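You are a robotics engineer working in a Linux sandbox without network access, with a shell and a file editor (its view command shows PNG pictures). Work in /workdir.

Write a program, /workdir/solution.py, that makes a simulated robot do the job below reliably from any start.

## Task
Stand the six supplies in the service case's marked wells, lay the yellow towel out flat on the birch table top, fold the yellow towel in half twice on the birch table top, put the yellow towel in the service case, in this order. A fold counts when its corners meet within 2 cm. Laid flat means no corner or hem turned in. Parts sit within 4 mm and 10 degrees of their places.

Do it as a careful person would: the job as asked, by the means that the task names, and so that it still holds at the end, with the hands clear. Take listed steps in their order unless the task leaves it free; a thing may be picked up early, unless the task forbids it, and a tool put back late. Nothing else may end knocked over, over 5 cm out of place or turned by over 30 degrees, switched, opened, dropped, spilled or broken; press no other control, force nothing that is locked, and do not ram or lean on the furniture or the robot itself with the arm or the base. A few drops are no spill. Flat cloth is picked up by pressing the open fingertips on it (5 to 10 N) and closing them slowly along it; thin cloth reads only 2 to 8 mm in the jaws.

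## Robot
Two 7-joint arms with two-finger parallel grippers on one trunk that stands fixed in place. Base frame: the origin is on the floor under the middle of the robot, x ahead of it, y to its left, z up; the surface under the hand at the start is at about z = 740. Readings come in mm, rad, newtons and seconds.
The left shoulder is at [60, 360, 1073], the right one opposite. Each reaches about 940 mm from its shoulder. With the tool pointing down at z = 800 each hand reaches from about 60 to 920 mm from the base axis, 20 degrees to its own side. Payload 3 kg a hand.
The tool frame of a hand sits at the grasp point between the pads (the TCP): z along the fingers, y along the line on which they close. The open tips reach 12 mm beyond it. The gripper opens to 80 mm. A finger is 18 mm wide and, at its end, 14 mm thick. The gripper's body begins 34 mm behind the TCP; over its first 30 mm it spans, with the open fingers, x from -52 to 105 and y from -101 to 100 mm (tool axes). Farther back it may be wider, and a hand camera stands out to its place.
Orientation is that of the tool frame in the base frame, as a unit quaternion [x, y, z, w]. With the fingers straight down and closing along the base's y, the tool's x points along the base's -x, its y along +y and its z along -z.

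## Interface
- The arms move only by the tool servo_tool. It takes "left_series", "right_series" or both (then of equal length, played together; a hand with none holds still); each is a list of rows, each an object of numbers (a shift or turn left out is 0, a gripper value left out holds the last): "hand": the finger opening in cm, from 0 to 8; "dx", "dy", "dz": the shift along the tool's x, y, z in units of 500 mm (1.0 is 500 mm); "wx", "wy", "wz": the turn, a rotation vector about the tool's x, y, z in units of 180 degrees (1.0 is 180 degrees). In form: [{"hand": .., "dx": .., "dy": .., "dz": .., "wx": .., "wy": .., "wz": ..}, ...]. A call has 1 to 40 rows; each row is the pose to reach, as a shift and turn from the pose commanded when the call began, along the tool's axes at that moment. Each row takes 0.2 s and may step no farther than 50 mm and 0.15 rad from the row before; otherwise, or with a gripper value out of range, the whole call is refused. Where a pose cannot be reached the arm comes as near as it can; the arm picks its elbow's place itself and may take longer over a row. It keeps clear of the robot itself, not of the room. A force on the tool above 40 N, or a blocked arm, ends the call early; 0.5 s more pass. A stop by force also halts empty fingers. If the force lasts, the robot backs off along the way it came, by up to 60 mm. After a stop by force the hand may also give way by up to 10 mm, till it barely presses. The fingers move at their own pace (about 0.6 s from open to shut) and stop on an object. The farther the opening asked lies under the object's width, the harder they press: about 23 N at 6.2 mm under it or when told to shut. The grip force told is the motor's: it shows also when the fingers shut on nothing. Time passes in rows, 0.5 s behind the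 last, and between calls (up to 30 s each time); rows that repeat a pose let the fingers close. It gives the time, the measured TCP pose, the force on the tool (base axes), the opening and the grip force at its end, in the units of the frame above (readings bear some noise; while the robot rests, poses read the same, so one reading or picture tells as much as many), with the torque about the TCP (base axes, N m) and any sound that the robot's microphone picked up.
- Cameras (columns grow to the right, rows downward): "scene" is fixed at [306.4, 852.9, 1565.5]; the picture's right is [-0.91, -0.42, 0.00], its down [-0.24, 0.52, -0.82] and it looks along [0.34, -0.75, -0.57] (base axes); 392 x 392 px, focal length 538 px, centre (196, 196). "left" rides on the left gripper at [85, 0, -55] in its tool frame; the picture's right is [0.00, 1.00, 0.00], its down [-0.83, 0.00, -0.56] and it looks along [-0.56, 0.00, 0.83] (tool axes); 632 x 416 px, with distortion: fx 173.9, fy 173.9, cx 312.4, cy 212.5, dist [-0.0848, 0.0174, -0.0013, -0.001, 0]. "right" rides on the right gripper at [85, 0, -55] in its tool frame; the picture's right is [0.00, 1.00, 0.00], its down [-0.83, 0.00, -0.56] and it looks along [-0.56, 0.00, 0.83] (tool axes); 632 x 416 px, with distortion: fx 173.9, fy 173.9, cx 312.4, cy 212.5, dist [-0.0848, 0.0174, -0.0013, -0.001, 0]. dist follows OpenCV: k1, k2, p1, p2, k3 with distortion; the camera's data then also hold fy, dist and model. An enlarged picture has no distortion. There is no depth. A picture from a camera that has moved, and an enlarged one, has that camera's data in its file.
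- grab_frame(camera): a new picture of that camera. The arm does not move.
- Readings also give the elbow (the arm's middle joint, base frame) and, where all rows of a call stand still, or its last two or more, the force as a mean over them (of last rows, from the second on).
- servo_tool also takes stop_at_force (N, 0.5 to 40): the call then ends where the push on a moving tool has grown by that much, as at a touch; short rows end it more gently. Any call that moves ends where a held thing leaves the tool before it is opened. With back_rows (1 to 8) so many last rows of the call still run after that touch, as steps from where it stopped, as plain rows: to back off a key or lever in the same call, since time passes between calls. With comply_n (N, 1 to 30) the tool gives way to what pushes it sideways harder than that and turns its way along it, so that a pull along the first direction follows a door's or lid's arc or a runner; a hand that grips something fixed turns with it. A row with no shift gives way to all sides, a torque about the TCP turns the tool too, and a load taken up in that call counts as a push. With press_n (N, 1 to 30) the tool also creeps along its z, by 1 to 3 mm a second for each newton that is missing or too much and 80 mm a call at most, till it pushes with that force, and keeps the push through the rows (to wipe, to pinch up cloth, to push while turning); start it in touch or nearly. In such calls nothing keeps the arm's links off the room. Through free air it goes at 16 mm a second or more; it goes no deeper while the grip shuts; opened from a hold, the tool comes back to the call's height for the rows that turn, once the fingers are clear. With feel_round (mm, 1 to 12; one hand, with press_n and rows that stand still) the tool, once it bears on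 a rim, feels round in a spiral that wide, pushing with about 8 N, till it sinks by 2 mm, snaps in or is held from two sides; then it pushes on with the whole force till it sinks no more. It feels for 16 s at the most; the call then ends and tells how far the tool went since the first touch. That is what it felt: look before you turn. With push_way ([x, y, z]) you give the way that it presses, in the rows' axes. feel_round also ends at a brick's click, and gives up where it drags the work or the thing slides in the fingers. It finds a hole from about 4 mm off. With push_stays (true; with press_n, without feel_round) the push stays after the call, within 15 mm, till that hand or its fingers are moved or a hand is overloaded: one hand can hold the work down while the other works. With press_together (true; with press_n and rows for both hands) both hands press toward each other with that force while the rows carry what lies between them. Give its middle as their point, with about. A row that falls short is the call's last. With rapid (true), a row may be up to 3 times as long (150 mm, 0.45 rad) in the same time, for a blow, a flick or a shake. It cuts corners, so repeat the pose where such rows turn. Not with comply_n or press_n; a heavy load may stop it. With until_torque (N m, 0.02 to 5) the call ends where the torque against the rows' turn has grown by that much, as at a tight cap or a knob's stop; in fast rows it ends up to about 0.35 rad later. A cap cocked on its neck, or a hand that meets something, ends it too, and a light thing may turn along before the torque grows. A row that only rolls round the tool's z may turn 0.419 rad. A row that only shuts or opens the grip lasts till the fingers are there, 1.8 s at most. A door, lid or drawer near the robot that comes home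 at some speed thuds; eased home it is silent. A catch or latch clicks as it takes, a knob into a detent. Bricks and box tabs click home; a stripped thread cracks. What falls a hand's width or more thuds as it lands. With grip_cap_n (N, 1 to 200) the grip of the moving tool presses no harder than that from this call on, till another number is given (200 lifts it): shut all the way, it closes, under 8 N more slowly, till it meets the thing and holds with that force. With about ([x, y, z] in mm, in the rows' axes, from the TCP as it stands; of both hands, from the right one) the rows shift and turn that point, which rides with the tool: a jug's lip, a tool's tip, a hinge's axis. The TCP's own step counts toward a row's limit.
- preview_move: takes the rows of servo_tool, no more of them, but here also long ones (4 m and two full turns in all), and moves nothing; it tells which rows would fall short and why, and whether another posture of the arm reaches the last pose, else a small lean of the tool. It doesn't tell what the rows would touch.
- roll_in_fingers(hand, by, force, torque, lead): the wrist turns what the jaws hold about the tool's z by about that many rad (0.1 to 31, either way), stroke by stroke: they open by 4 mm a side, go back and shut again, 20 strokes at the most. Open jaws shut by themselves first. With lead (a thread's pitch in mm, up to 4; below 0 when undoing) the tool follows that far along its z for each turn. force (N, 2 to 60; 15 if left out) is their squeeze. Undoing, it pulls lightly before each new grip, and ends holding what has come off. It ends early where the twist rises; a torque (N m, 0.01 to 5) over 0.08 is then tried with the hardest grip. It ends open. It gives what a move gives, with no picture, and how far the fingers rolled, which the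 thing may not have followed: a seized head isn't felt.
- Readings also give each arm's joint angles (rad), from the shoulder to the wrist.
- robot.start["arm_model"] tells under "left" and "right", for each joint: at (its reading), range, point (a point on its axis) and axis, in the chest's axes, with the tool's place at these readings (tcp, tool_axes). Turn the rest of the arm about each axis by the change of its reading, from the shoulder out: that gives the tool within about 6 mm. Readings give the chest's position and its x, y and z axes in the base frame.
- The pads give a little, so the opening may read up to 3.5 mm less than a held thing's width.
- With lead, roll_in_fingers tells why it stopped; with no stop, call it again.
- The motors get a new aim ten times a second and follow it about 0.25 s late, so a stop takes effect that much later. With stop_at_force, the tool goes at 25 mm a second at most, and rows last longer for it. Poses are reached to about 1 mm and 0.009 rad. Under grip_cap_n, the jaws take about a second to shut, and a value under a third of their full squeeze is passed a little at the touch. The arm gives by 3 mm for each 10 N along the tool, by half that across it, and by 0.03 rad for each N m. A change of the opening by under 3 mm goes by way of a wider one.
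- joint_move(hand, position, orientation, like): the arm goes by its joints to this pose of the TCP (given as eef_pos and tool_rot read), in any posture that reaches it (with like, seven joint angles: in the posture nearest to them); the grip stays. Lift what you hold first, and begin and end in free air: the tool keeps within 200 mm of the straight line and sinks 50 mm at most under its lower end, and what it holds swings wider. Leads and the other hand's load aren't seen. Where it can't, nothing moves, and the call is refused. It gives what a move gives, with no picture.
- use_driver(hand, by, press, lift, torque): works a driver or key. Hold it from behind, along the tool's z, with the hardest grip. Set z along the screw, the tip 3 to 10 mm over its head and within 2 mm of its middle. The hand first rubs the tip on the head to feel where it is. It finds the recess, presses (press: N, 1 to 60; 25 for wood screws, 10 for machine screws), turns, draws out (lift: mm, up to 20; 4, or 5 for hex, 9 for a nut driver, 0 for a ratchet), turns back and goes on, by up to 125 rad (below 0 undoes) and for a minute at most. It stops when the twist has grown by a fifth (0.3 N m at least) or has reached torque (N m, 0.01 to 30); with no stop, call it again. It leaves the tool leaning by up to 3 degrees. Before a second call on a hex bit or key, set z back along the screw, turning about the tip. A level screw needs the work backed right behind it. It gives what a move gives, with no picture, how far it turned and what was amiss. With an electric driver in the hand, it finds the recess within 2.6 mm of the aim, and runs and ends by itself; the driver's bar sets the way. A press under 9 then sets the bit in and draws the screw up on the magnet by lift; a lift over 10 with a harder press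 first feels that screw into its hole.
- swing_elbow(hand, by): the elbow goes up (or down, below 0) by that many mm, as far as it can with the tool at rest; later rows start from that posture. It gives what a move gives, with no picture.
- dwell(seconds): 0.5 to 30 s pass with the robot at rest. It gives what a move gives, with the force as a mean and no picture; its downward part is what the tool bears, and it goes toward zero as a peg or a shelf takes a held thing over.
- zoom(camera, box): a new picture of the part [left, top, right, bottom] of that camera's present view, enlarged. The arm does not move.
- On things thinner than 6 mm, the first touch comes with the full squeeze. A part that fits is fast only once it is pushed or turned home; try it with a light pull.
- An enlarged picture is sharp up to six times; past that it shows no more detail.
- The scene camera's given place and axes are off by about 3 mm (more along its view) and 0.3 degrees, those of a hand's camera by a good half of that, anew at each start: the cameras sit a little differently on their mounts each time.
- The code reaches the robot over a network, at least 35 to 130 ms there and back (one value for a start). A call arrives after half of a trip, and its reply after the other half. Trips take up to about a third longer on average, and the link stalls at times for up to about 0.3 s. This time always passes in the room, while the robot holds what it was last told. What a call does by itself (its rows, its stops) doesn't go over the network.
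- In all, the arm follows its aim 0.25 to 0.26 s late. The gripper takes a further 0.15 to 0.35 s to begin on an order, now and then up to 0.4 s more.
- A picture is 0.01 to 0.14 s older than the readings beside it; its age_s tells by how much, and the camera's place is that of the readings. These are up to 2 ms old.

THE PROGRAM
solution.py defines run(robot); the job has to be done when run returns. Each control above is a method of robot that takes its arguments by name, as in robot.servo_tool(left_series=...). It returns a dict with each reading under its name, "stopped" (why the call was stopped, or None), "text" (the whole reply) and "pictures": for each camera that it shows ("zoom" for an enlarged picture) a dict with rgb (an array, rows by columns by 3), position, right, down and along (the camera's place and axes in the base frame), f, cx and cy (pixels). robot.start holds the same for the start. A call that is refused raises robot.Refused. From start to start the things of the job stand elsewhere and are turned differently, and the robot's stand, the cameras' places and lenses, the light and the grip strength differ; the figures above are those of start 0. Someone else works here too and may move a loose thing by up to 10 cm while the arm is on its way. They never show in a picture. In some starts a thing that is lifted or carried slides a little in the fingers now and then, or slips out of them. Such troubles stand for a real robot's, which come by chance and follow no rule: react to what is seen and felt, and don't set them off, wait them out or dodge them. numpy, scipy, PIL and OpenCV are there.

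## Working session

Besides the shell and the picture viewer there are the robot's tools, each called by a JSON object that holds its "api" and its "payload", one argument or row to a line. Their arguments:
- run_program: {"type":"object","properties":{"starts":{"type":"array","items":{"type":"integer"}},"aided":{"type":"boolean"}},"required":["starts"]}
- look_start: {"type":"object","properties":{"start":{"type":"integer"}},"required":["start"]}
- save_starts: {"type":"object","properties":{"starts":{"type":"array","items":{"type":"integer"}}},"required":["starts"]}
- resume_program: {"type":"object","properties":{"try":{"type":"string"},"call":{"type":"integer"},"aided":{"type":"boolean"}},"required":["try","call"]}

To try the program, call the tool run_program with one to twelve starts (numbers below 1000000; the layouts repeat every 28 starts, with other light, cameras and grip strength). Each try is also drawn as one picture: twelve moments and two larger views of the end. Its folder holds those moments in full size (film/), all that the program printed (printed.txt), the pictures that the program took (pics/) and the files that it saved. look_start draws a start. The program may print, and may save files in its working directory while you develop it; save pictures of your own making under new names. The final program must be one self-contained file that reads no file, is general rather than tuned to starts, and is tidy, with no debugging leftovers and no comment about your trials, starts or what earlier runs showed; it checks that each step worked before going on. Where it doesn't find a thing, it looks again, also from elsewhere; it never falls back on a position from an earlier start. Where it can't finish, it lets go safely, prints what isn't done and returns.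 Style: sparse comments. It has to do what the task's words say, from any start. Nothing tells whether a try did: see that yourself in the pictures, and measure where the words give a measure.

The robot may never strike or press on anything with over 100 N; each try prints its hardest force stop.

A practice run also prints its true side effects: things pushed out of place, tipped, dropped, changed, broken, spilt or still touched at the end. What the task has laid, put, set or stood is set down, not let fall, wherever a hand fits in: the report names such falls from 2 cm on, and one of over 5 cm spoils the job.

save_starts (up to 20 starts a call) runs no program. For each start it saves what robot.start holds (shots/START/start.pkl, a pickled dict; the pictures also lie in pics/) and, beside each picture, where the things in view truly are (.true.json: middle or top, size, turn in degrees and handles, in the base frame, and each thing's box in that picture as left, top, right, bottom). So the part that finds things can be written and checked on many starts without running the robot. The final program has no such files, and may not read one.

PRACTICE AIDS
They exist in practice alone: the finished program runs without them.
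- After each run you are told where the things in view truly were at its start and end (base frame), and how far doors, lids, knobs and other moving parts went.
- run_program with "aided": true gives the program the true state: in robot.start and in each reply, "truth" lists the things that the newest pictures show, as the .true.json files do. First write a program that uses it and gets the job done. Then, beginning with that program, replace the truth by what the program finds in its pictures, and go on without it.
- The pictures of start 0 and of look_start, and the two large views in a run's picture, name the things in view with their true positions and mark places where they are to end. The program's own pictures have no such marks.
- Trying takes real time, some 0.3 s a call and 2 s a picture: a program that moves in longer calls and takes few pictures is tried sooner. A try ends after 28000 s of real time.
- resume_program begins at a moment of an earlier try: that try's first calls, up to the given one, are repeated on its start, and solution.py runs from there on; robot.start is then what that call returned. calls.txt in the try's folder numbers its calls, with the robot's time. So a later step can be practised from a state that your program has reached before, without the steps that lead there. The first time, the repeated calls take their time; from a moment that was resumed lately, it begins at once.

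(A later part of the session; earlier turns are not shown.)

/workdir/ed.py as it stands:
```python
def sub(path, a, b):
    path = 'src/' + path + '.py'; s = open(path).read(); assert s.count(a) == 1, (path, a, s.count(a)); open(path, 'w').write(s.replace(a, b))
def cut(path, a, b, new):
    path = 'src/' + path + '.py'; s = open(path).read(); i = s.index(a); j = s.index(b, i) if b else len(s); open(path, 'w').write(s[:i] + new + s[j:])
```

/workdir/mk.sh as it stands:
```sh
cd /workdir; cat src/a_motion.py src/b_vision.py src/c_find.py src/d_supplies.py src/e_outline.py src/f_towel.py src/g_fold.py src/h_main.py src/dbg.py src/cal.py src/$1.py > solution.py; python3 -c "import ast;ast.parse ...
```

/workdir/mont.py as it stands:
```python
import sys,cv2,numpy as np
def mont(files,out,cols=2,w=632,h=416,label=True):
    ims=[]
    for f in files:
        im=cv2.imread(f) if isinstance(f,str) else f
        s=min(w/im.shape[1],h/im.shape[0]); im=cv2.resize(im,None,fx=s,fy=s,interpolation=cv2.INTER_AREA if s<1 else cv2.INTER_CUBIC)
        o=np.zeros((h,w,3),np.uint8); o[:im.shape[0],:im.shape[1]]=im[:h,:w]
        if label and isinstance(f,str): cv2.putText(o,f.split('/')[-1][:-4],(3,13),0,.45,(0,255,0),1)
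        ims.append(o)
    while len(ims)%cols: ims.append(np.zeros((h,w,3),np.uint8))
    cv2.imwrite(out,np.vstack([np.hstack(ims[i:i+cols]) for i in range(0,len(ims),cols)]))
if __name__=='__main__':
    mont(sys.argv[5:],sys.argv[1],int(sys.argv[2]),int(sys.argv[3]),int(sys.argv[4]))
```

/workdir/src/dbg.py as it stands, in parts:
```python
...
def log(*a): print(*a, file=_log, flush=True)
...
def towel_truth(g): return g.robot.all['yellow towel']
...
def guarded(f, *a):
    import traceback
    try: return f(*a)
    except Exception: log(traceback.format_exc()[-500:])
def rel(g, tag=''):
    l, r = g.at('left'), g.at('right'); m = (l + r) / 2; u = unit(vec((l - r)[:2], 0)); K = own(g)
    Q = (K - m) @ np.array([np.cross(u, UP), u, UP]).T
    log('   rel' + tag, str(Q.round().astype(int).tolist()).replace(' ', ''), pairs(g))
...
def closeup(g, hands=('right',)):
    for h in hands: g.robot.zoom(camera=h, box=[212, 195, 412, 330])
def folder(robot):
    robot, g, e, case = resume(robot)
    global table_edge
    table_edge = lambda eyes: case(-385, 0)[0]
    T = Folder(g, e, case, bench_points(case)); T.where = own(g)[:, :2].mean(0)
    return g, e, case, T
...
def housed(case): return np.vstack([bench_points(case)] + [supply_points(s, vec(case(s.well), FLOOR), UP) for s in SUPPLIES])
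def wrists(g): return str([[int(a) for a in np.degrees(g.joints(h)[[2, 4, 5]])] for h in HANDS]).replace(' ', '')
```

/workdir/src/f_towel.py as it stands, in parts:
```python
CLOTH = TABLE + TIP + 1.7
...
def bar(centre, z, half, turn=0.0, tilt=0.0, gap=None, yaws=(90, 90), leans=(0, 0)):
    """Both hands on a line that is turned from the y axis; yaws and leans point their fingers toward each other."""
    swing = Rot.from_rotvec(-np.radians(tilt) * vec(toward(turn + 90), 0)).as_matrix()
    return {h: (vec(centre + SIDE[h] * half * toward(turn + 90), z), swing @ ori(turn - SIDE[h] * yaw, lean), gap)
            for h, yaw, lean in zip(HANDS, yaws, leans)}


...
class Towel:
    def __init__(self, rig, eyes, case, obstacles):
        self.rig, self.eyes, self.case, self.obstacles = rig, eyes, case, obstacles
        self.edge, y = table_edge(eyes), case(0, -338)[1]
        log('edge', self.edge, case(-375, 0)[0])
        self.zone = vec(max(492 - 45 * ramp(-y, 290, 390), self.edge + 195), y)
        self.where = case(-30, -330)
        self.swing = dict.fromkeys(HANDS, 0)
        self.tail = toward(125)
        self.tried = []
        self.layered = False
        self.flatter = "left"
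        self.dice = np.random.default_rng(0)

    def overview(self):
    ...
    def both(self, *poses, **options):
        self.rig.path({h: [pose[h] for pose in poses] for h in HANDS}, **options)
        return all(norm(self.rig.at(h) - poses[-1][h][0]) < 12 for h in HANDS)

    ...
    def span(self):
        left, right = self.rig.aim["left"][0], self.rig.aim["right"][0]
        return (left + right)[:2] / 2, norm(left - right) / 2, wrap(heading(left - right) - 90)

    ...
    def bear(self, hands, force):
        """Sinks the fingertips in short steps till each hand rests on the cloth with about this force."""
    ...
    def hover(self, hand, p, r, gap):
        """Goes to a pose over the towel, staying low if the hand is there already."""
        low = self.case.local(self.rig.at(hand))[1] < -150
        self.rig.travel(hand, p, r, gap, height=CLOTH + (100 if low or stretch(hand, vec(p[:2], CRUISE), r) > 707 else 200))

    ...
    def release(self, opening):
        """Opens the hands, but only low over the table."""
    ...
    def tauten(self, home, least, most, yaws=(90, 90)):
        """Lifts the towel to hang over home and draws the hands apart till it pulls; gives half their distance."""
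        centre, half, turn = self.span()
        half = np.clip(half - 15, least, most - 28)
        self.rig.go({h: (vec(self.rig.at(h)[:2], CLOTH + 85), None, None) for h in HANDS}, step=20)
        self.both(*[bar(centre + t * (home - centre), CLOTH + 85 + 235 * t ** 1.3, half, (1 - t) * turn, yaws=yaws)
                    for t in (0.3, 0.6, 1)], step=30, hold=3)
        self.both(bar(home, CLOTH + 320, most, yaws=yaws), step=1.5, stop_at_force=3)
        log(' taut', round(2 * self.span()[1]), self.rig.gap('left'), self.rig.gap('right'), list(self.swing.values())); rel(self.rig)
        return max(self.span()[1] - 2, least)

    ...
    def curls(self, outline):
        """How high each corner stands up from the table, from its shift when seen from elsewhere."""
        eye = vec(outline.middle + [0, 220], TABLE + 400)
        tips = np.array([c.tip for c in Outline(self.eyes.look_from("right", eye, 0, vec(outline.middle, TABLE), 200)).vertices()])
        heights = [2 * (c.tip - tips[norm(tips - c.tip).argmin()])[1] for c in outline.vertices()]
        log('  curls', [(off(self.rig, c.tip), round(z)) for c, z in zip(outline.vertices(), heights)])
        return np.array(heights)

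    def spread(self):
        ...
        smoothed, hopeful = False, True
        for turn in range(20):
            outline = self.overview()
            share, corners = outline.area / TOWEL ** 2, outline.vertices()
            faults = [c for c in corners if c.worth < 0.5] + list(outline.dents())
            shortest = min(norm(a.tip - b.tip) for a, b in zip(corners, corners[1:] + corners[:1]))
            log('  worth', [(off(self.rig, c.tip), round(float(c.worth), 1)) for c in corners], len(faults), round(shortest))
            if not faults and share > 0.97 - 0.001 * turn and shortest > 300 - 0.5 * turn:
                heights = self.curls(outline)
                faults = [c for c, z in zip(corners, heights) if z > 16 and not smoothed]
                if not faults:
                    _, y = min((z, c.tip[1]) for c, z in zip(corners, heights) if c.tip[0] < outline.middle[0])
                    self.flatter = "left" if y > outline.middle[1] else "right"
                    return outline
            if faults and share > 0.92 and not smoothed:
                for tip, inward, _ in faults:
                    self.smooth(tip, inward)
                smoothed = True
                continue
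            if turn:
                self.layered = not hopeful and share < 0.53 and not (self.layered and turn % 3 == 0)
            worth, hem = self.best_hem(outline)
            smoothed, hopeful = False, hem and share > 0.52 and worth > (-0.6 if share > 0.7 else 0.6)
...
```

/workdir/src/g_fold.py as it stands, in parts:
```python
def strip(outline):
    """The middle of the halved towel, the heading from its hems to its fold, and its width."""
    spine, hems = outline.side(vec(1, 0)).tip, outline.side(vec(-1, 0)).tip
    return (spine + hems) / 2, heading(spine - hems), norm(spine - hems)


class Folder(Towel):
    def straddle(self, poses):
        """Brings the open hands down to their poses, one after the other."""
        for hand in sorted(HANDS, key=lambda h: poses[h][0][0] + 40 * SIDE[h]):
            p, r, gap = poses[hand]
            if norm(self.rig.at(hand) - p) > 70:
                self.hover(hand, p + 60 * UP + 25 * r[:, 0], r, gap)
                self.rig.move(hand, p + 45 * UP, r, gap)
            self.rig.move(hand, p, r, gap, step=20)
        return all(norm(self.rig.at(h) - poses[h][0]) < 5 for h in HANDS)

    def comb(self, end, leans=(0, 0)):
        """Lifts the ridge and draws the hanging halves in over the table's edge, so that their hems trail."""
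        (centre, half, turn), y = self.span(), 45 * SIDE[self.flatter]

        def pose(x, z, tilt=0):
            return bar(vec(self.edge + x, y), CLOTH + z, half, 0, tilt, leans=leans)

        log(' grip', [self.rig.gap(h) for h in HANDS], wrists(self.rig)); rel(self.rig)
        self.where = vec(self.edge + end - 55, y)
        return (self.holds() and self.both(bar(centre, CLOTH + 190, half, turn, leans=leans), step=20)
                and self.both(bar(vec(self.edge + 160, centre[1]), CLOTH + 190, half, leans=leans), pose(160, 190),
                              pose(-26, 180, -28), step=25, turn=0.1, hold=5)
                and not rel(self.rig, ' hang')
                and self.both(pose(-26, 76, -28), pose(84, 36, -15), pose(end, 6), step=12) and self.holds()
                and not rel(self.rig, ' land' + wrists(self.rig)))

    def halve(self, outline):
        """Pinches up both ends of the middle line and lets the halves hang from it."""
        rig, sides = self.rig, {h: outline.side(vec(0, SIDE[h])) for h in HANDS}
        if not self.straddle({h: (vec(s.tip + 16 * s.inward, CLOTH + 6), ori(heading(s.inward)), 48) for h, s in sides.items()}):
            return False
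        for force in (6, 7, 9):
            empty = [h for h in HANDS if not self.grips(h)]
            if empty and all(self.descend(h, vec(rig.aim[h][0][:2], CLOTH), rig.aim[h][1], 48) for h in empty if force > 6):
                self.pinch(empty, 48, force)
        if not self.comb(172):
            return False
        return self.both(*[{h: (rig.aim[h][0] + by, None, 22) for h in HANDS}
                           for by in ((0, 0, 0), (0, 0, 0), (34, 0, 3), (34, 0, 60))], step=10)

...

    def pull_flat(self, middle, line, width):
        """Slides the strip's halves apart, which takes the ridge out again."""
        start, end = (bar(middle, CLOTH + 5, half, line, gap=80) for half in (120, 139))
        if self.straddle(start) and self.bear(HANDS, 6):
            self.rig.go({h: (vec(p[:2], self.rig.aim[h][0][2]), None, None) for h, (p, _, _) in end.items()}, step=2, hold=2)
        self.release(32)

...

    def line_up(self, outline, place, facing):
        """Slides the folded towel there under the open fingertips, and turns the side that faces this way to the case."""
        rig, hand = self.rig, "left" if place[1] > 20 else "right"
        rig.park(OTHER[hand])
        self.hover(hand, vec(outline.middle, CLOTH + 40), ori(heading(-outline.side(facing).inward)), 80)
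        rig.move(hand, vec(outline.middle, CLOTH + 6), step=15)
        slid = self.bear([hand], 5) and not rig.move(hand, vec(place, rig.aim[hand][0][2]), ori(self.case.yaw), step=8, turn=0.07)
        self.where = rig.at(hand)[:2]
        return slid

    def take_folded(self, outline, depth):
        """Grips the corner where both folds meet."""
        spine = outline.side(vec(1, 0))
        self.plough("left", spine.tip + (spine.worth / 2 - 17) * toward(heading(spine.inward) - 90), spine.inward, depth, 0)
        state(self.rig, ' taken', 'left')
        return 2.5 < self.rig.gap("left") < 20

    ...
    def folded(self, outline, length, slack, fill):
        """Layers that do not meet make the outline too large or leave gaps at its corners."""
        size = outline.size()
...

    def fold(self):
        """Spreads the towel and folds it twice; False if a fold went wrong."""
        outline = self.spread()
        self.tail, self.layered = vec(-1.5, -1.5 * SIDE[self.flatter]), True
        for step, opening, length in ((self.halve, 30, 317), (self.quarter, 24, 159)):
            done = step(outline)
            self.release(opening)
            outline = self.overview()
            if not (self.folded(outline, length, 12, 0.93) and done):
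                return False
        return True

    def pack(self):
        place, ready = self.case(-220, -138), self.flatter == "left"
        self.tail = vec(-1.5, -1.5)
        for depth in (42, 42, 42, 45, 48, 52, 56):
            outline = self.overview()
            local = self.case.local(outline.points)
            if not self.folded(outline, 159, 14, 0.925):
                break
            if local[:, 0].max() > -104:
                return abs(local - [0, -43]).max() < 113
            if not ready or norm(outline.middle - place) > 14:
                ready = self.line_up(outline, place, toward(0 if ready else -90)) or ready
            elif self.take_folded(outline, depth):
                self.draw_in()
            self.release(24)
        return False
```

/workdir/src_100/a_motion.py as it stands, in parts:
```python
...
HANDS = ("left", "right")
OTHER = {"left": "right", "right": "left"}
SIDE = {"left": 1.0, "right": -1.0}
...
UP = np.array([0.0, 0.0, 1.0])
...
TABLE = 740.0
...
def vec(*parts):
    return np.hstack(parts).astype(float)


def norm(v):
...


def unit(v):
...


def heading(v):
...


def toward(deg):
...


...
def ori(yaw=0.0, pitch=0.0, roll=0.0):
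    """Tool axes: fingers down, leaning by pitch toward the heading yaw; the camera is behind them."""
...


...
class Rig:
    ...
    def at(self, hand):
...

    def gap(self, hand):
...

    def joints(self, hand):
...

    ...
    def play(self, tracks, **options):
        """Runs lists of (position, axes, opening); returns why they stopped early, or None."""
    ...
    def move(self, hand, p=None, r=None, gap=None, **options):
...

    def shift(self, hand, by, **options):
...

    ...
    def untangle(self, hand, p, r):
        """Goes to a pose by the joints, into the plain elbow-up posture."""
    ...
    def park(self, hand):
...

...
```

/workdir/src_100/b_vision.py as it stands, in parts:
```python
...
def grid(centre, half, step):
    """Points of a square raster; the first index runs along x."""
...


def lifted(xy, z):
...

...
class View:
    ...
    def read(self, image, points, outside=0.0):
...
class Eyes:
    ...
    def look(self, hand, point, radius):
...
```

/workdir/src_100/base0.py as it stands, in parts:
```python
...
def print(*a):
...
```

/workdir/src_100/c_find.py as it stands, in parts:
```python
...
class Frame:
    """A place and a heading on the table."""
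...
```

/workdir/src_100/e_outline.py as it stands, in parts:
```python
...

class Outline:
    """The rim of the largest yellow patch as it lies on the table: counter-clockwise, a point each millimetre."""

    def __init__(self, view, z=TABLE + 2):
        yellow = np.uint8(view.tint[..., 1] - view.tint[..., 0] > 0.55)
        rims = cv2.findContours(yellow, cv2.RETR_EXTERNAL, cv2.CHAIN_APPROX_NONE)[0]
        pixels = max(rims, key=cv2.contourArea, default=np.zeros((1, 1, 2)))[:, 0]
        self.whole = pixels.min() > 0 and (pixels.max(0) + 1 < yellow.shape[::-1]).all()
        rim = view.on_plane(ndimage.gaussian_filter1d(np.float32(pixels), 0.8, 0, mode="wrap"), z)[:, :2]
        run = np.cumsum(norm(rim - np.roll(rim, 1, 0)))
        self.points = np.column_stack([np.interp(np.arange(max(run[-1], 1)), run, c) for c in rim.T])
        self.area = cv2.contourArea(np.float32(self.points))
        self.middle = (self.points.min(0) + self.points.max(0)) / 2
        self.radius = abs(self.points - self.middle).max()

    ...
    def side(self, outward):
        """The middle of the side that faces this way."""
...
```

```bash
cd /workdir && grep -n "def bench_points" -A12 src/*.py | head -30; for r in 110_start3 111_start0 116_start3; do echo == $r; cut -c1-220 runs/$r/log.txt | head -24; done; ls runs/110_start3/pics | head -30; cat zz.py; cat src/e34.py
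```

```text
src/d_supplies.py:26:def bench_points(case):
src/d_supplies.py-27-    """Room to keep out of: the case, the parts beside its wells and the leaflet that leans behind the supplies."""
src/d_supplies.py-28-    x, y = grid(vec(0, 5), 400, 10).reshape(-1, 2).T
src/d_supplies.py-29-    inside = (abs(x) <= 100) & (abs(y) <= 145)
src/d_supplies.py-30-    z = np.select([x >= 245, (y >= 195) & (x > -70), inside & (abs(x) < 95) & (abs(y + 45) < 95), inside],
src/d_supplies.py-31-                  [TABLE + (x - 240) * 1.6, TABLE + np.where(x > 90, 64, 28), FLOOR - 2, RIM])
src/d_supplies.py-32-    return np.c_[case(np.c_[x, y]), z][z > 0]
src/d_supplies.py-33-
src/d_supplies.py-34-
src/d_supplies.py-35-def first_choice(options):
src/d_supplies.py-36-    return max(options, key=lambda option: option[0], default=(None, None))
src/d_supplies.py-37-
src/d_supplies.py-38-
== 110_start3
edge 236.0 246.0
view[7] t=319.5 area=0.506 own=[[298,158,742],[300,-159,741],[303,-161,749],[298,155,743]] open=0.52 top=749.0 
  bear [(np.float64(756.7), np.float64(3.64)), (np.float64(756.7), np.float64(4.1))]
   [23] left hand out of reach, approached as far as the arm can: row 2 (row 2: joint 6, 7 at its end (1 is at the shoulder); short by 17.0 mm and 0.0 rad)
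   REFUSED joint_move it found no way there; nothing moved
   [24] left hand out of reach, approached as far as the arm can: row 1 (row 1: joint 6, 7 at its end (1 is at the shoulder); short by 22.0 mm and 0.087 rad)
   [25] right hand out of reach, approached as far as the arm can: row 2 (row 2: joint 6, 7 at its end (1 is at the shoulder); short by 18.0 mm and 0.0 rad)
   [28] left hand out of reach, approached as far as the arm can: row 1 (row 1: joint 6, 7 at its end (1 is at the shoulder); short by 15.0 mm and 0.0 rad)
view[32] t=366.1 area=0.513 own=[[230,160,742],[229,-156,739],[230,-157,748],[230,157,743]] open=0.53 top=748.0 
[3.04889761e+02 1.16146349e-01] 0.6807455571260169 158.48272110986954 236.0
slid [ 4.260e+02 -1.000e+00  1.049e+03] 79.8 [[230,160,742],[229,-156,739],[230,-157,748],[230,157,743]] pairs=[316,314,9,3,317,313]
  bear [(np.float64(756.0), np.float64(6.75))]
 before pairs=[316,314,6,3,317,313]
-5 48 7 17.3 [238.7 -99.2 756.1] pairs=[286,280,16,3,283,283]
   [41] stopped in row 6 (right hand): the force on the tool passed its limit at 40 N (the readings are from after the stop); the commanded pose is now the measured one
  bear [(np.float64(754.6), np.float64(5.64))]
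 before pairs=[299,298,18,4,301,296]
5 48 7 15.1 [232.4  98.7 754.4] pairs=[280,278,23,4,282,276]
  bear [(np.float64(754.5), np.float64(6.88))]
 before pairs=[297,297,22,3,300,294]
0 48 7 17.9 [2.311e+02 2.000e-01 7.539e+02] pairs=[265,267,29,3,270,262]
== 111_start0
edge 286.0 296.0
view[7] t=305.5 area=0.507 own=[[354,-158,747],[353,-157,746],[351,160,741],[351,158,743]] open=0.51 top=750.0 
 folded? [160.7 320.8] 0.964 pairs=[2,3,317,316,318,315]
  bear [(np.float64(754.2), np.float64(4.99))]
  bear [(np.float64(755.5), np.float64(7.37)), (np.float64(756.9), np.float64(8.02))]
   rel [[152,-84,-10],[151,-85,-11],[-158,-80,-15],[-156,-79,-13]] pairs=[2,3,309,308,310,307]
   rel [[139,-84,-10],[138,-84,-11],[-144,-80,-15],[-142,-80,-13]] pairs=[1,3,282,281,283,280]
 ridge [4.0, 5.2]
 grip [5.2, 4.0]
   rel [[137,-83,-10],[137,-82,-12],[-142,-80,-16],[-140,-79,-14]] pairs=[2,3,279,277,279,277]
   rel hang [[3,-79,-155],[2,-79,-156],[-8,-78,-160],[-12,-81,-141]] pairs=[1,20,11,21,12,21]
   rel land [[-138,-80,-20],[-144,-78,-20],[-150,-78,-17],[-143,-79,-13]] pairs=[6,8,7,9,13,7]
view[42] t=377.6 area=0.262 own=[[345,-77,741],[338,-75,741],[333,-75,743],[340,-76,747]] open=0.27 top=758.0 
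 folded? [161.5 163.4] 0.971 pairs=[7,8,5,8,12,6]
True True
== 116_start3
edge 236.0 246.0
view[7] t=319.5 area=0.506 own=[[298,158,742],[300,-159,741],[303,-161,749],[298,155,743]] open=0.52 top=749.0 
 folded? [160.7 321. ] 0.96 pairs=[317,316,9,3,319,314]
  bear [(np.float64(754.0), np.float64(5.84))]
   [25] right hand out of reach, approached as far as the arm can: row 1 (row 1: the arm would meet the other arm; short by 26.0 mm and 0.0 rad)
   [26] right hand out of reach, approached as far as the arm can: row 2 (row 2: the arm would meet the other arm; short by 19.0 mm and 0.0 rad)
   [28] left hand out of reach, approached as far as the arm can: row 1 (row 1: the arm would meet the other arm; short by 12.0 mm and 0.0 rad)
   [34] stopped in row 1 (left hand): the arm was blocked (arm near the other arm); the commanded pose is now the measured one
  bear [(np.float64(754.6), np.float64(6.23)), (np.float64(754.7), np.float64(5.62))]
view[47] t=396.1 area=0.507 own=[[299,160,741],[300,-157,741],[302,-158,748],[299,157,743]] open=0.53 top=748.0 
 folded? [157.7 321.8] 0.979 pairs=[317,315,7,4,318,314]
  bear [(np.float64(754.0), np.float64(5.23))]
   [65] right hand out of reach, approached as far as the arm can: row 1 (row 1: the arm would meet the other arm; short by 23.0 mm and 0.0 rad)
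   [66] right hand out of reach, approached as far as the arm can: row 1 (row 1: the arm would meet the other arm; short by 18.0 mm and 0.0 rad)
   [68] left hand out of reach, approached as far as the arm can: row 2 (row 2: the arm would meet the other arm; short by 12.0 mm and 0.0 rad)
   [69] left hand out of reach, approached as far as the arm can: row 1 (row 1: the arm would meet the other arm; short by 33.0 mm and 0.0 rad)
  bear [(np.float64(754.4), np.float64(5.43)), (np.float64(754.5), np.float64(6.86))]
view[88] t=470.9 area=0.506 own=[[301,161,741],[300,-156,741],[302,-157,748],[301,158,743]] open=0.52 top=748.0 
 folded? [157.  321.8] 0.982 pairs=[317,315,7,4,318,314]
  bear [(np.float64(753.9), np.float64(5.45))]
  bear [(np.float64(755.1), np.float64(6.2)), (np.float64(755.1), np.float64(5.65))]
   rel [[158,83,-13],[-152,84,-14],[-154,82,-7],[154,83,-12]] pairs=[310,308,8,4,312,306]
   rel [[151,77,-13],[-146,80,-14],[-142,81,-6],[142,78,-13]] pairs=[297,284,9,9,293,288]
 ridge [2.4, 3.7]
168_zoom.json
168_zoom.png
169_left.json
169_left.png
170_right.json
170_right.png
171_scene.json
171_scene.png
174_zoom.json
174_zoom.png
175_zoom.json
175_zoom.png
198_zoom.json
198_zoom.png
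202_zoom.json
202_zoom.png
203_zoom.json
203_zoom.png
212_zoom.json
212_zoom.png
222_zoom.json
222_zoom.png
231_zoom.json
231_zoom.png
import sys,glob,os,re
# zz.py run cols w h i,j,k : montage of the zooms taken after the resume (indices; default all)
d=sorted(glob.glob(f'runs/{sys.argv[1]}_*'))[0]
z=sorted(glob.glob(d+'/pics/*_zoom.png'),key=lambda f:int(os.path.basename(f).split('_')[0]))
L=[l for l in open(d+'/calls.txt') if re.match(r'\s*\d+',l)]
k=max(i for i,l in enumerate(L) if 'grab_frame' in l and 'dwell' in L[min(i+1,len(L)-1)])
z=z[-sum('zoom' in l for l in L[k:]):]
print(len(z))
if len(sys.argv)>5: z=[z[int(i)] for i in sys.argv[5].split(',')]
os.system(f'python3 mont.py v/a.png {" ".join(sys.argv[2:5])} '+' '.join(z))
def run(robot):
    g, e, case, T = folder(robot); T.obstacles = housed(case)
    def go():
        T.straddle(bar(vec(425, 0), CLOTH + 190, 95, 0, gap=4, leans=(14, 14)))
        for y, leans in ((80, (9, 9)), (80, (9, 14)), (0, (9, 9)), (0, (14, 14))):
            out = []
            T.both(bar(vec(378, y), CLOTH + 190, 95, -90, leans=leans))
            for z, turn in ((20, -90), (190, -90), (190, -70), (190, -40), (190, 0)):
                def pose(half): return bar(vec(378, y), CLOTH + z, half, turn, leans=leans)
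                T.both(pose(82)); T.both(pose(48), step=2)
                out.append((z, turn, round(norm(g.at('left') - g.at('right'))), *[int(a) for a in np.degrees(g.joints('right')[[4, 5]])])); T.both(pose(82))
            log('>', y, leans, str(out).replace(' ', ''))
    guarded(go)
```

```bash
cd /workdir && python3 zz.py 110 3 480 324 4,5,6; python3 - <<'E'
import re
for l in open('runs/116_start3/calls.txt').read().split('\n')[134:175]: print(l[:110])
E
```

```text
8
135 316.7 s grab_frame
136 316.8 s grab_frame
137 316.9 s grab_frame
138 318.1 s dwell
139 319.5 s servo_tool
140 319.6 s zoom
141 319.7 s zoom
142 324.0 s servo_tool
143 324.8 s servo_tool
144 329.9 s servo_tool
145 332.1 s servo_tool
146 333.5 s servo_tool
147 334.7 s servo_tool
148 335.9 s servo_tool
149 337.1 s servo_tool
150 338.4 s servo_tool
151 339.6 s servo_tool
152 344.0 s servo_tool
153 344.1 s zoom
154 346.1 s servo_tool
155 347.4 s servo_tool
156 350.6 s servo_tool
157 356.8 s servo_tool
158 358.6 s servo_tool
159 359.4 s servo_tool
160 361.0 s servo_tool
161 362.0 s servo_tool
162 362.8 s servo_tool
163 364.6 s servo_tool
164 368.4 s servo_tool
165 369.4 s servo_tool
166 370.3 s servo_tool
167 372.2 s servo_tool
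168 373.3 s servo_tool
169 376.5 s servo_tool
170 377.7 s servo_tool
171 378.9 s servo_tool
172 380.2 s servo_tool
173 381.5 s servo_tool
174 382.7 s servo_tool
175 385.7 s servo_tool
```

View /workdir/v/a.png

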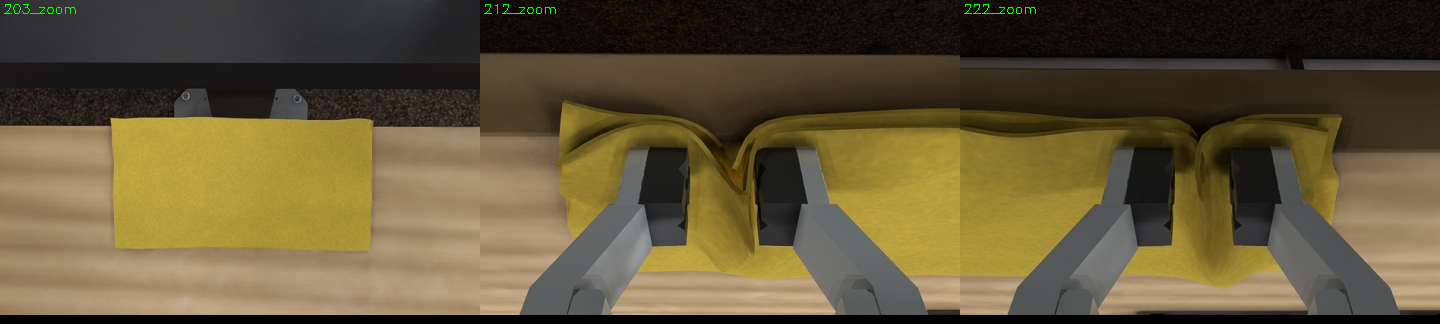

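```bash
cd /workdir && cp -r src src_116 && cat ed.py && python3 - <<'E'
from ed import *
cut('g_fold','    def pull_flat(','    def line_up(','''    def slide(self, outline, stretch):
        """Slides the strip till its hems jut over the table's edge; drawing its halves apart takes a ridge out of it."""
        middle, line, width = strip(outline)
        self.where = vec(self.edge - 10 + width / 2, self.lane())
        end = bar(self.where, 0, 120 + stretch)
        if self.straddle(bar(middle, CLOTH + 5, 120, line, gap=80)) and self.bear(HANDS, 5):
            self.rig.go({h: (vec(p[:2], self.rig.aim[h][0][2]), r, None) for h, (p, r, _) in end.items()}, step=3, hold=2)
        self.release(32)

    def arched(self, hand):
        """Whether the table shows under the lifted ridge, so that no layer was left lying."""
        spot = vec(self.rig.at(hand)[:2] + 14 * unit(self.span()[0] - self.rig.at(hand)[:2]), TABLE)
        view = self.eyes.look(hand, spot, 45)
        share = view.read(np.float32(yellow(view)), lifted(grid(spot, 4, 1), TABLE)).mean()
        log('  arched', hand, share)
        return share < 0.5

    def take_ridge(self, middle, line, width):
        """Pinches up both ends of the middle line, the way round that brings the flatter corner out on top."""
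        def pose(z, lean, gap):
            leans = [8 if h == self.flatter else lean for h in HANDS]
            return bar(middle, CLOTH + z, width / 2 - 9, line - 90 * SIDE[self.flatter], gap=gap, leans=leans)

        # The lower hem only rises with the upper one where leaning fingertips bend both over the table's edge.
        rig = self.rig
        if not (self.straddle(pose(6, 13, 46)) and self.bear(HANDS, 7)):
            return False
        closeup(rig, [OTHER[self.flatter]]); rel(rig, wrists(rig))
        rig.play({h: [(*rig.aim[h], gap) for gap in (42, 38, 34, 30, 26, 22, 18, 16, 16, 16)] for h in HANDS})
        closeup(rig, [OTHER[self.flatter], self.flatter]); rel(rig)
        rig.go({h: (rig.aim[h][0] + 1.5 * UP, None, 0) for h in HANDS}, hold=5)
        log(' ridge', [rig.gap(h) for h in (OTHER[self.flatter], self.flatter)])
        if self.both(pose(22, 4, None), step=6, hold=2) and all(1.5 < rig.gap(h) < 10 and self.arched(h) for h in HANDS):
            return True
        self.both(pose(4, 4, None), step=6)
        return False

    def quarter(self, outline):
        for _ in range(6):
            middle, line, width = strip(outline)
            stretch = 0
            if 6 < self.edge - middle[0] + width / 2 < 15 and abs(line) < 6:
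                if self.take_ridge(middle, line, width):
                    return self.comb(200, 45 * SIDE[self.flatter], [8 if h == self.flatter else 2 for h in HANDS])
                self.release(32)
                stretch = 25
            self.slide(outline, stretch)
            outline = self.overview()
            if not self.folded(outline, 317, 12, 0.92):
                break
        return False

''')
sub('g_fold','def comb(self, end, leans=(0, 0)):','def comb(self, end, y, leans=(0, 0)):')
sub('g_fold','(centre, half, turn), y = self.span(), 45 * SIDE[self.flatter]','centre, half, turn = self.span()')
sub('g_fold','self.comb(172)','self.comb(134, self.lane())')
sub('g_fold','class Folder(Towel):\n','class Folder(Towel):\n    def lane(self):\n        return 60 * SIDE[self.flatter]\n\n')
sub('g_fold','''                self.rig.move(hand, p + 45 * UP, r, gap)
''','''                if abs(self.rig.joints(hand)[2]) > 0.5:
                    log('  swivel', hand, wrists(self.rig))
                    self.rig.shift(hand, 60 * UP)
                    self.rig.untangle(hand, *self.rig.aim[hand])
                    log('  swivel', hand, wrists(self.rig))
                self.rig.move(hand, p + 45 * UP, r, gap)
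''')
sub('e_outline','''        yellow = np.uint8(view.tint[..., 1] - view.tint[..., 0] > 0.55)
        rims = cv2.findContours(yellow, cv2''','''        rims = cv2.findContours(np.uint8(yellow(view)), cv2''')
sub('e_outline','yellow.shape[::-1]','view.rgb.shape[1::-1]')
sub('e_outline','class Outline:','def yellow(view):\n    return view.tint[..., 1] - view.tint[..., 0] > 0.55\n\n\nclass Outline:')
E
cat > src/e31.py <<'E'
def run(robot):
    g, e, case, T = folder(robot); T.obstacles = housed(case); T.where = vec(towel_truth(g)['centre'][:2])
    T.flatter = 'left' if case(0, 0)[1] < 150 else 'right'
    def go():
        o = T.overview(); T.folded(o, 317, 12, .93)
        done = T.quarter(o); T.release(24); log(done and T.pack())
    guarded(go)
E
sh mk.sh e31
```

```text
def sub(path, a, b):
    path = 'src/' + path + '.py'; s = open(path).read(); assert s.count(a) == 1, (path, a, s.count(a)); open(path, 'w').write(s.replace(a, b))
def cut(path, a, b, new):
    path = 'src/' + path + '.py'; s = open(path).read(); i = s.index(a); j = s.index(b, i) if b else len(s); open(path, 'w').write(s[:i] + new + s[j:])
```

{"api": "resume_program", "payload": {
  "try": "100_start3",
  "call": 134,
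  "aided": true
}}

```text
start 3: the program ran to its end; ended at 615 s after 160 calls; force stops 1, the hardest at 42 N; side effects: none; picture: runs/117_start3/film.png
truly, at the start (base frame, mm): air duster can middle [809.0, 240.0, 789.0], turned -155.0 degrees; screen cleaner bottle middle [820.0, 2.0, 781.0], turned 170.0 degrees; foam swab tube middle [793.0, 318.0, 782.0], turned -17.0 degrees; thermal paste jar middle [778.0, 113.0, 763.0], turned -98.0 degrees; fan oil bottle middle [739.0, -26.0, 773.0], turned 1.0 degrees; solder coil tube middle [786.0, 182.0, 776.0], turned 40.0 degrees; yellow towel middle [585.0, -127.0, 759.0], its own corners [[707.0, -152.0, 744.0], [634.0, -182.0, 741.0], [528.0, -202.0, 742.0], [582.0, 13.0, 741.0]], 31% lying open; birch table top top [661.0, 115.0, 740.0], turned 90.0 degrees; service case top [621.0, 147.0, 747.0], turned 90.0 degrees; service case middle [621.0, 190.0, 756.0], turned -90.0 degrees; amplifier knob middle [571.0, 405.0, 749.0], turned -65.0 degrees; amplifier knob middle [627.0, 405.0, 749.0], turned -110.0 degrees; blue t-shirt middle [506.0, -504.0, 781.0], its own corners (two of the hem, then the upper outer ends) [[370.0, -460.0, 742.0], [506.0, -486.0, 741.0], [420.0, -580.0, 743.0], [436.0, -425.0, 741.0]], the middle of its top edge [645.0, -512.0, 749.0], 13% lying open; amplifier knob middle [571.0, 465.0, 749.0], turned -130.0 degrees; fuse cap middle [683.0, 405.0, 753.0], turned -90.0 degrees; amplifier knob middle [627.0, 465.0, 749.0], turned -30.0 degrees
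truly, at the end (base frame, mm): air duster can middle [809.0, 240.0, 789.0], turned -155.0 degrees; screen cleaner bottle middle [820.0, 2.0, 781.0], turned 170.0 degrees; foam swab tube middle [793.0, 318.0, 782.0], turned -17.0 degrees; thermal paste jar middle [778.0, 113.0, 763.0], turned -98.0 degrees; fan oil bottle middle [739.0, -26.0, 773.0], turned 1.0 degrees; solder coil tube middle [786.0, 182.0, 776.0], turned 40.0 degrees; yellow towel middle [306.0, -60.0, 743.0], its own corners [[233.0, 91.0, 742.0], [238.0, -212.0, 741.0], [238.0, -212.0, 749.0], [233.0, 87.0, 743.0]], 49% lying open; birch table top top [661.0, 115.0, 740.0], turned 90.0 degrees; service case top [621.0, 147.0, 747.0], turned 90.0 degrees; amplifier knob middle [571.0, 465.0, 749.0], turned -130.0 degrees; amplifier knob middle [571.0, 405.0, 749.0], turned -65.0 degrees; tube amplifier chassis middle [641.0, 665.0, 799.0], turned -90.0 degrees; amplifier knob middle [627.0, 465.0, 749.0], turned -30.0 degrees; amplifier knob middle [627.0, 405.0, 749.0], turned -110.0 degrees; amplifier knob middle [683.0, 465.0, 749.0], turned -80.0 degrees; fuse cap middle [683.0, 405.0, 753.0], turned -90.0 degrees
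```

```bash
cd /workdir; cut -c1-200 runs/117_start3/log.txt | head -70; python3 zz.py 117 4 400 270
```

```text
edge 236.0 246.0
view[7] t=319.5 area=0.506 own=[[298,158,742],[300,-159,741],[303,-161,749],[298,155,743]] open=0.52 top=749.0 
 folded? [161.3 321.4] 0.957 pairs=[317,316,9,3,319,314]
  bear [(np.float64(754.7), np.float64(5.68)), (np.float64(754.7), np.float64(5.12))]
view[27] t=360.6 area=0.511 own=[[232,103,742],[229,-215,738],[230,-216,748],[232,99,743]] open=0.52 top=748.0 
 folded? [162.3 321.9] 0.958 pairs=[318,315,10,4,319,314]
   [28] left hand out of reach, approached as far as the arm can: row 14 (row 14: the arm would meet the other arm; short by 16.0 mm and 0.0 rad)
   REFUSED joint_move it found no way there; nothing moved
   [29] left hand out of reach, approached as far as the arm can: row 1 (row 1: the arm would meet the other arm; short by 38.0 mm and 0.017 rad)
   [30] left hand out of reach, approached as far as the arm can: row 1 (row 1: the arm would meet the other arm; short by 38.0 mm and 0.017 rad)
   [31] left hand out of reach, approached as far as the arm can: row 1 (row 1: the arm would meet the other arm; short by 20.0 mm and 0.0 rad)
   [32] stopped in row 8 (left hand): the force on the tool passed its limit at 42 N (the readings are from after the stop) (hand on the other arm); the commanded pose is now the measured one
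  swivel right [[14,-11,33],[103,22,86]]
  swivel right [[14,-9,34],[8,5,89]]
  swivel right [[14,-9,34],[57,24,9]]
   REFUSED joint_move it found no way there; nothing moved
  swivel right [[14,-9,34],[48,39,31]]
  swivel left [[49,-29,14],[11,-72,3]]
  swivel left [[63,28,28],[11,-72,3]]
  bear [(np.float64(754.6), np.float64(5.94)), (np.float64(754.6), np.float64(5.75))]
   [59] right hand out of reach, approached as far as the arm can: row 1 (row 1: joint 4 at its end (1 is at the shoulder); short by 38.0 mm and 0.0 rad)
view[62] t=425.4 area=0.512 own=[[232,105,741],[229,-213,738],[229,-213,749],[232,102,743]] open=0.52 top=749.0 
 folded? [160.  322.6] 0.972 pairs=[318,315,11,4,318,315]
  swivel left [[116,62,28],[24,14,86]]
  swivel left [[-29,-26,23],[24,14,86]]
  swivel right [[-24,-13,5],[28,-6,29]]
  swivel right [[-24,-13,5],[-4,9,38]]
  bear [(np.float64(755.2), np.float64(7.09)), (np.float64(755.0), np.float64(6.31))]
   rel[[-24,-13,4],[-15,35,22]] [[162,73,-14],[-156,77,-17],[-156,77,-6],[159,73,-12]] pairs=[318,315,11,4,318,315]
   rel [[148,72,-14],[-140,77,-17],[-140,77,-6],[145,72,-12]] pairs=[288,285,11,4,288,285]
 ridge [4.7, 3.3]
   [85] left hand out of reach, approached as far as the arm can: row 4 (row 4: the arm would meet the other arm; short by 6.0 mm and 0.035 rad)
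  arched left 0.96301824
   [87] left hand out of reach, approached as far as the arm can: row 1 (row 1: the arm would meet the other arm; short by 4.0 mm and 0.017 rad)
   [89] left hand out of reach, approached as far as the arm can: row 2 (row 2: the arm would meet the other arm; short by 10.0 mm and 0.0 rad)
   [90] left hand out of reach, approached as far as the arm can: row 1 (row 1: the arm would meet the other arm; short by 26.0 mm and 0.0 rad)
   [91] right hand out of reach, approached as far as the arm can: row 7 (row 7: the arm would meet the other arm; short by 10.0 mm and 0.105 rad)
   REFUSED joint_move it found no way there; nothing moved
   [92] right hand out of reach, approached as far as the arm can: row 1 (row 1: the arm would meet the other arm; short by 11.0 mm and 0.122 rad)
  swivel right [[-45,41,18],[-86,65,48]]
  swivel right [[-45,41,18],[12,12,36]]
  swivel left [[-55,32,16],[14,-73,4]]
  swivel left [[63,29,29],[14,-73,4]]
  bear [(np.float64(755.1), np.float64(3.59)), (np.float64(755.2), np.float64(4.51))]
   [111] right hand out of reach, approached as far as the arm can: row 1 (row 1: joint 4 at its end (1 is at the shoulder); short by 36.0 mm and 0.0 rad)
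view[114] t=523.2 area=0.514 own=[[228,101,741],[230,-217,739],[230,-217,748],[228,98,743]] open=0.52 top=748.0 
 folded? [160.1 322.8] 0.975 pairs=[318,315,9,4,318,315]
  swivel left [[113,66,32],[19,15,86]]
  swivel left [[-32,-23,24],[19,15,86]]
  bear [(np.float64(754.9), np.float64(7.16)), (np.float64(754.8), np.float64(8.11))]
   rel[[-23,-14,5],[17,-9,18]] [[162,76,-14],[-156,76,-16],[-156,76,-7],[159,76,-12]] pairs=[318,315,9,4,318,315]
   rel [[145,76,-13],[-141,76,-16],[-141,77,-6],[142,76,-12]] pairs=[286,283,10,3,286,283]
 ridge [7.2, 8.5]
   [133] left hand out of reach, approached as far as the arm can: row 1 (row 1: the arm would meet the other arm; short by 4.0 mm and 0.035 rad)
   [134] left hand out of reach, approached as far as the arm can: row 1 (row 1: the arm would meet the other arm; short by 1.0 mm and 0.07 rad)
   REFUSED joint_move it found no way there; nothing moved
  swivel right [[-36,-38,29],[126,-20,9]]
  swivel right [[-36,-38,29],[-64,-55,39]]
   [142] right hand out of reach, approached as far as the arm can: row 2 (row 2: the arm would meet the robot's body; short by 6.0 mm and 0.0 rad)
   [143] stopped in row 1 (right hand): the arm was blocked (arm near the robot's body); the commanded pose is now the measured one
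  swivel left [[-121,-35,17],[-108,-24,8]]
  swivel left [[60,26,28],[-108,-24,8]]
view[156] t=614.8 area=0.480 own=[[233,91,742],[238,-212,741],[238,-212,749],[233,87,743]] open=0.49 top=763.0 
 folded? [171.6 305.2] 0.898 pairs=[303,299,8,4,303,299]
False
17
```

```bash
cd /workdir && python3 zz.py 117 3 480 324 6,7,8,11,12,13; diff src_100/g_fold.py src_116/g_fold.py | grep -n "comb\|for by" | head
```

```text
17
2:<     def comb(self, end, lean):
4:>     def comb(self, end, leans=(0, 0)):
23:<         if not self.comb(205, 0):
25:>         if not self.comb(172):
28:<                            for by in ((0, 0, 0), (0, 0, 0), (42, 0, 3), (42, 0, 60))], step=10)
31:>                            for by in ((0, 0, 0), (0, 0, 0), (34, 0, 3), (34, 0, 60))], step=10)
106:<                 return self.comb(200, 13)
114:>                 return self.comb(200, leans)
```

View /workdir/v/a.png

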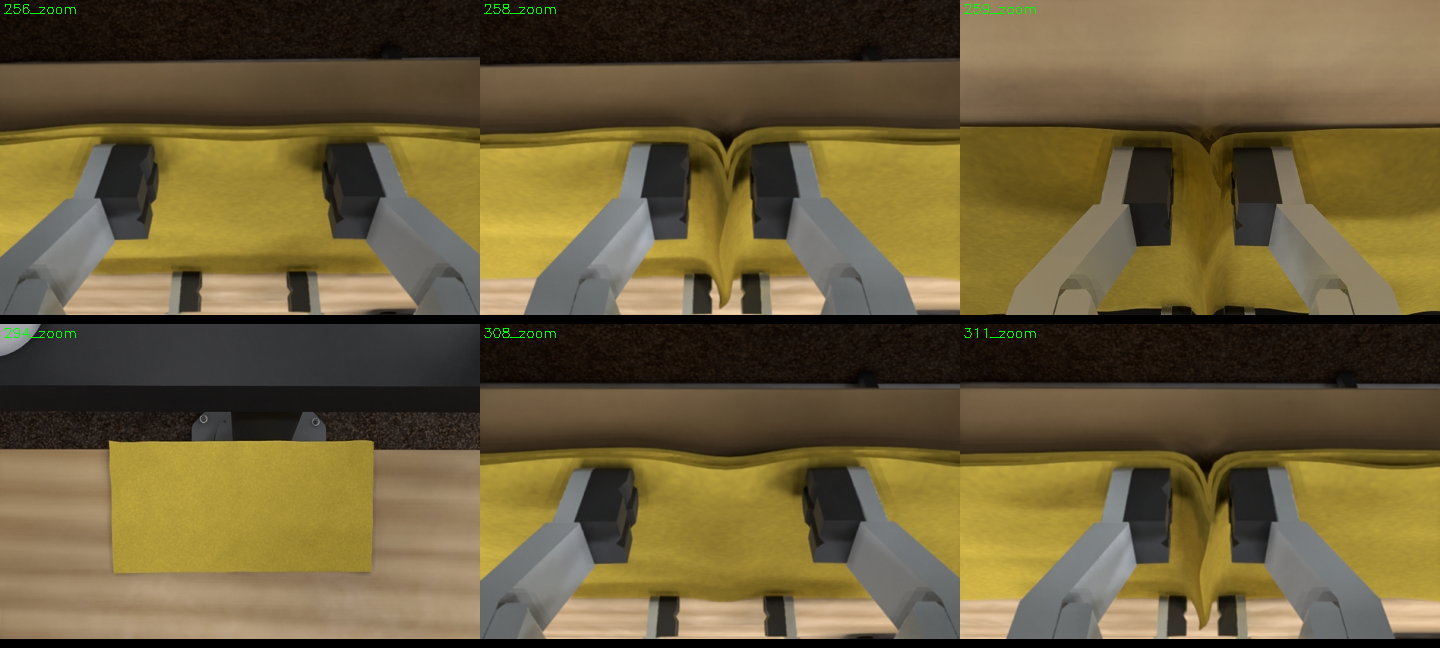

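```bash
cd /workdir && for d in runs/089_* runs/100_*; do echo == $d; grep -B3 "curls" $d/log.txt | grep "curls\|^view" | cut -c1-140 | sed 's/area=//; s/open.*//' | tail -4; done
```

```text
== runs/089_start0
view[97] t=233.9 1.000 own=[[349,-95,744],[349,-399,741],[659,-405,741],[661,-90,748]] 
  curls [('c1:3', -2), ('c2:1', -2), ('c3:2', 5), ('c0:3', 2)]
== runs/089_start10
view[90] t=218.1 1.002 own=[[347,20,741],[334,-290,741],[650,-304,741],[663,14,741]] 
  curls [('c1:2', 1), ('c2:3', 0), ('c3:2', 1), ('c0:2', 1)]
== runs/089_start14
view[172] t=430.1 1.012 own=[[662,-255,741],[349,-253,747],[346,58,741],[662,61,743]] 
  curls [('c1:2', 3), ('c0:2', -2), ('c3:2', 0), ('c2:5', 0)]
== runs/089_start2
view[135] t=323.0 1.015 own=[[665,-349,741],[663,-33,741],[347,-36,742],[349,-351,745]] 
  curls [('c3:3', 2), ('c0:4', -4), ('c1:2', 0), ('c2:2', 0)]
== runs/089_start7
== runs/089_start9
== runs/100_start0
view[99] t=250.8 1.000 own=[[320,-401,741],[631,-400,741],[633,-86,741],[319,-87,741]] 
  curls [('c0:3', -1), ('c1:1', -1), ('c2:3', 1), ('c3:3', 0)]
== runs/100_start14
view[156] t=363.3 1.006 own=[[317,64,744],[319,-251,741],[635,-245,741],[630,64,755]] 
  curls [('c1:4', -1), ('c2:4', 1), ('c3:8', 9), ('c0:2', 2)]
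== runs/100_start2
== runs/100_start3
view[111] t=261.4 0.995 own=[[636,16,741],[640,-289,757],[335,-308,748],[320,4,741]] 
  curls [('c2:3', 6), ('c1:6', 18), ('c0:3', 2), ('c3:2', 1)]
== runs/100_start7
view[229] t=557.5 1.006 own=[[276,-552,742],[282,-241,756],[584,-237,748],[591,-545,753]] 
  curls [('c0:3', -1), ('c3:3', 10), ('c2:3', 7), ('c1:7', 14)]
== runs/100_start9
view[176] t=405.2 0.989 own=[[344,-137,741],[650,-147,750],[659,-453,743],[345,-450,747]] 
  curls [('c3:1', 6), ('c2:2', -1), ('c1:2', 7), ('c0:2', 0)]
```

```bash
cd /workdir && python3 - <<'E'
from ed import *
cut('g_fold','    def slide(','    def take_folded(','''    def line_up(self, outline, place):
        """Slides the folded towel there under the open fingertips, and sets it square to the table."""
        rig = self.rig
        rig.park("left")
        self.hover("right", vec(outline.middle, CLOTH + 40), ori(heading(-outline.side(vec(1, 0)).inward)), 80)
        rig.move("right", vec(outline.middle, CLOTH + 6), step=15)
        if self.bear(["right"], 5):
            rig.move("right", vec(place, rig.aim["right"][0][2]), ori(), step=6, turn=0.07)
        self.where = rig.at("right")[:2]

    def notched(self, hems, line):
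        """Whether the hems between the fingers have all left the table."""
        view = self.eyes.look("right", vec(hems, TABLE), 45)
        bare = (view.read(np.float32(yellow(view)), lifted(Frame(hems, line)(grid(vec(0, 0), 28, 1)), TABLE)) > 0.5).argmax(0)
        log('  notch', bare[::4], bare[20:37].max() - np.median(bare))
        return bare[20:37].max() - np.median(bare) > 6

    def take_ridge(self, middle, line, width):
        """Pinches up both ends of the middle line. The lower hem only rises where it is bent over the table's edge."""
        def pose(z, lean, gap=None):
            return bar(middle, CLOTH + z, width / 2 - 9, line - 90, gap=gap, leans=(8, lean))

        def sweep(first, last):
            rig.play({h: [(*rig.aim[h], gap) for gap in vec(np.linspace(first, last, 9), last, last)] for h in HANDS})

        rig = self.rig
        if not (self.straddle(pose(6, 13, 46)) and self.bear(HANDS, 7)):
            return False
        rel(rig, wrists(rig))
        sweep(43, 16)
        closeup(rig, ['left']); rel(rig)
        if self.notched(middle - width / 2 * toward(line), line):
            rig.go({h: (rig.aim[h][0] + 1.5 * UP, None, 0) for h in HANDS}, hold=5)
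            self.both(pose(7, 13), step=2, hold=3)
            log(' ridge', [rig.gap(h) for h in HANDS]); closeup(rig, HANDS)
            if all(1.5 < rig.gap(h) < 10 for h in HANDS):
                return True
        self.both(pose(3, 13), pose(3, 13, 12), step=3, hold=3)
        if self.bear(HANDS, 6):
            sweep(18, 54)
        return False

    def quarter(self, outline):
        for _ in range(6):
            middle, line, width = strip(outline)
            place = vec(self.edge - 10 + width / 2, 80)
            log('  strip', (middle - place).round(1), round(line, 1))
            if (abs(middle - place) > [4.5, 30]).any() or abs(line) > 6:
                self.line_up(outline, place + outline.middle - middle)
            elif self.take_ridge(middle, line, width):
                return self.comb(200, 45, (8, 2))
            self.release(24)
            outline = self.overview()
            if not self.folded(outline, 317, 14, 0.92):
                break
        return False

''')
sub('g_fold','self.comb(134, self.lane())','self.comb(172, 0)')
sub('g_fold','    def lane(self):\n        return 60 * SIDE[self.flatter]\n\n','')
cut('g_fold','                if abs(self.rig.joints(hand)[2]) > 0.5:','                self.rig.move(hand, p + 45 * UP','')
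sub('g_fold','vec(-1.5, -1.5 * SIDE[self.flatter]), True','vec(-1.5, -1.5), True')
sub('g_fold','''        place, ready = self.case(-220, -138), self.flatter == "left"
        self.tail = vec(-1.5, -1.5)
''','''        place = self.case(-220, -138)
''')
sub('g_fold','''            if not ready or norm(outline.middle - place) > 14:
                ready = self.line_up(outline, place, toward(0 if ready else -90)) or ready
''','''            if norm(outline.middle - place) > 14:
                self.line_up(outline, place)
''')
sub('g_fold','''        for step, opening, length in ((self.halve, 30, 317), (self.quarter, 24, 159)):
            done = step(outline)
            self.release(opening)''','''        for step, length in ((self.halve, 317), (self.quarter, 159)):
            done = step(outline)
            self.release(24)''')
cut('f_towel','                heights = self.curls(outline)','            if faults and share > 0.92','''                # The near left corner ends up on top of the folded towel, where nothing weighs it down.
                top = np.array([c.tip for c in corners]) @ [-1, 1]
                limits = np.where(top == top.max(), 9 + 0.4 * turn, np.inf if smoothed else 16)
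                faults = list(itertools.compress(corners, self.curls(outline) > limits))
                if not faults:
                    return outline
''')
sub('f_towel','        self.flatter = "left"\n','')
E
sed -i '/T.flatter/d' src/e31.py; grep -n "class Frame" -A16 src/*.py | cut -d: -f2- | cut -d- -f3-; grep -n flatter src/[a-h]_*.py; sh mk.sh e31
```

```text
14:class Frame:
    """A place and a heading on the table."""


2], yaw
        self.axes = np.array([toward(yaw), toward(yaw + 90)])


        return self.origin + np.asarray(local[0] if len(local) == 1 else local, float) @ self.axes




    @classmethod

        a, b = (np.asarray(p, float) @ [1, 1j] for p in (local, world))
        yaw = np.degrees(np.angle(np.sum((b - b.mean()) * np.conj(a - a.mean()))))
```

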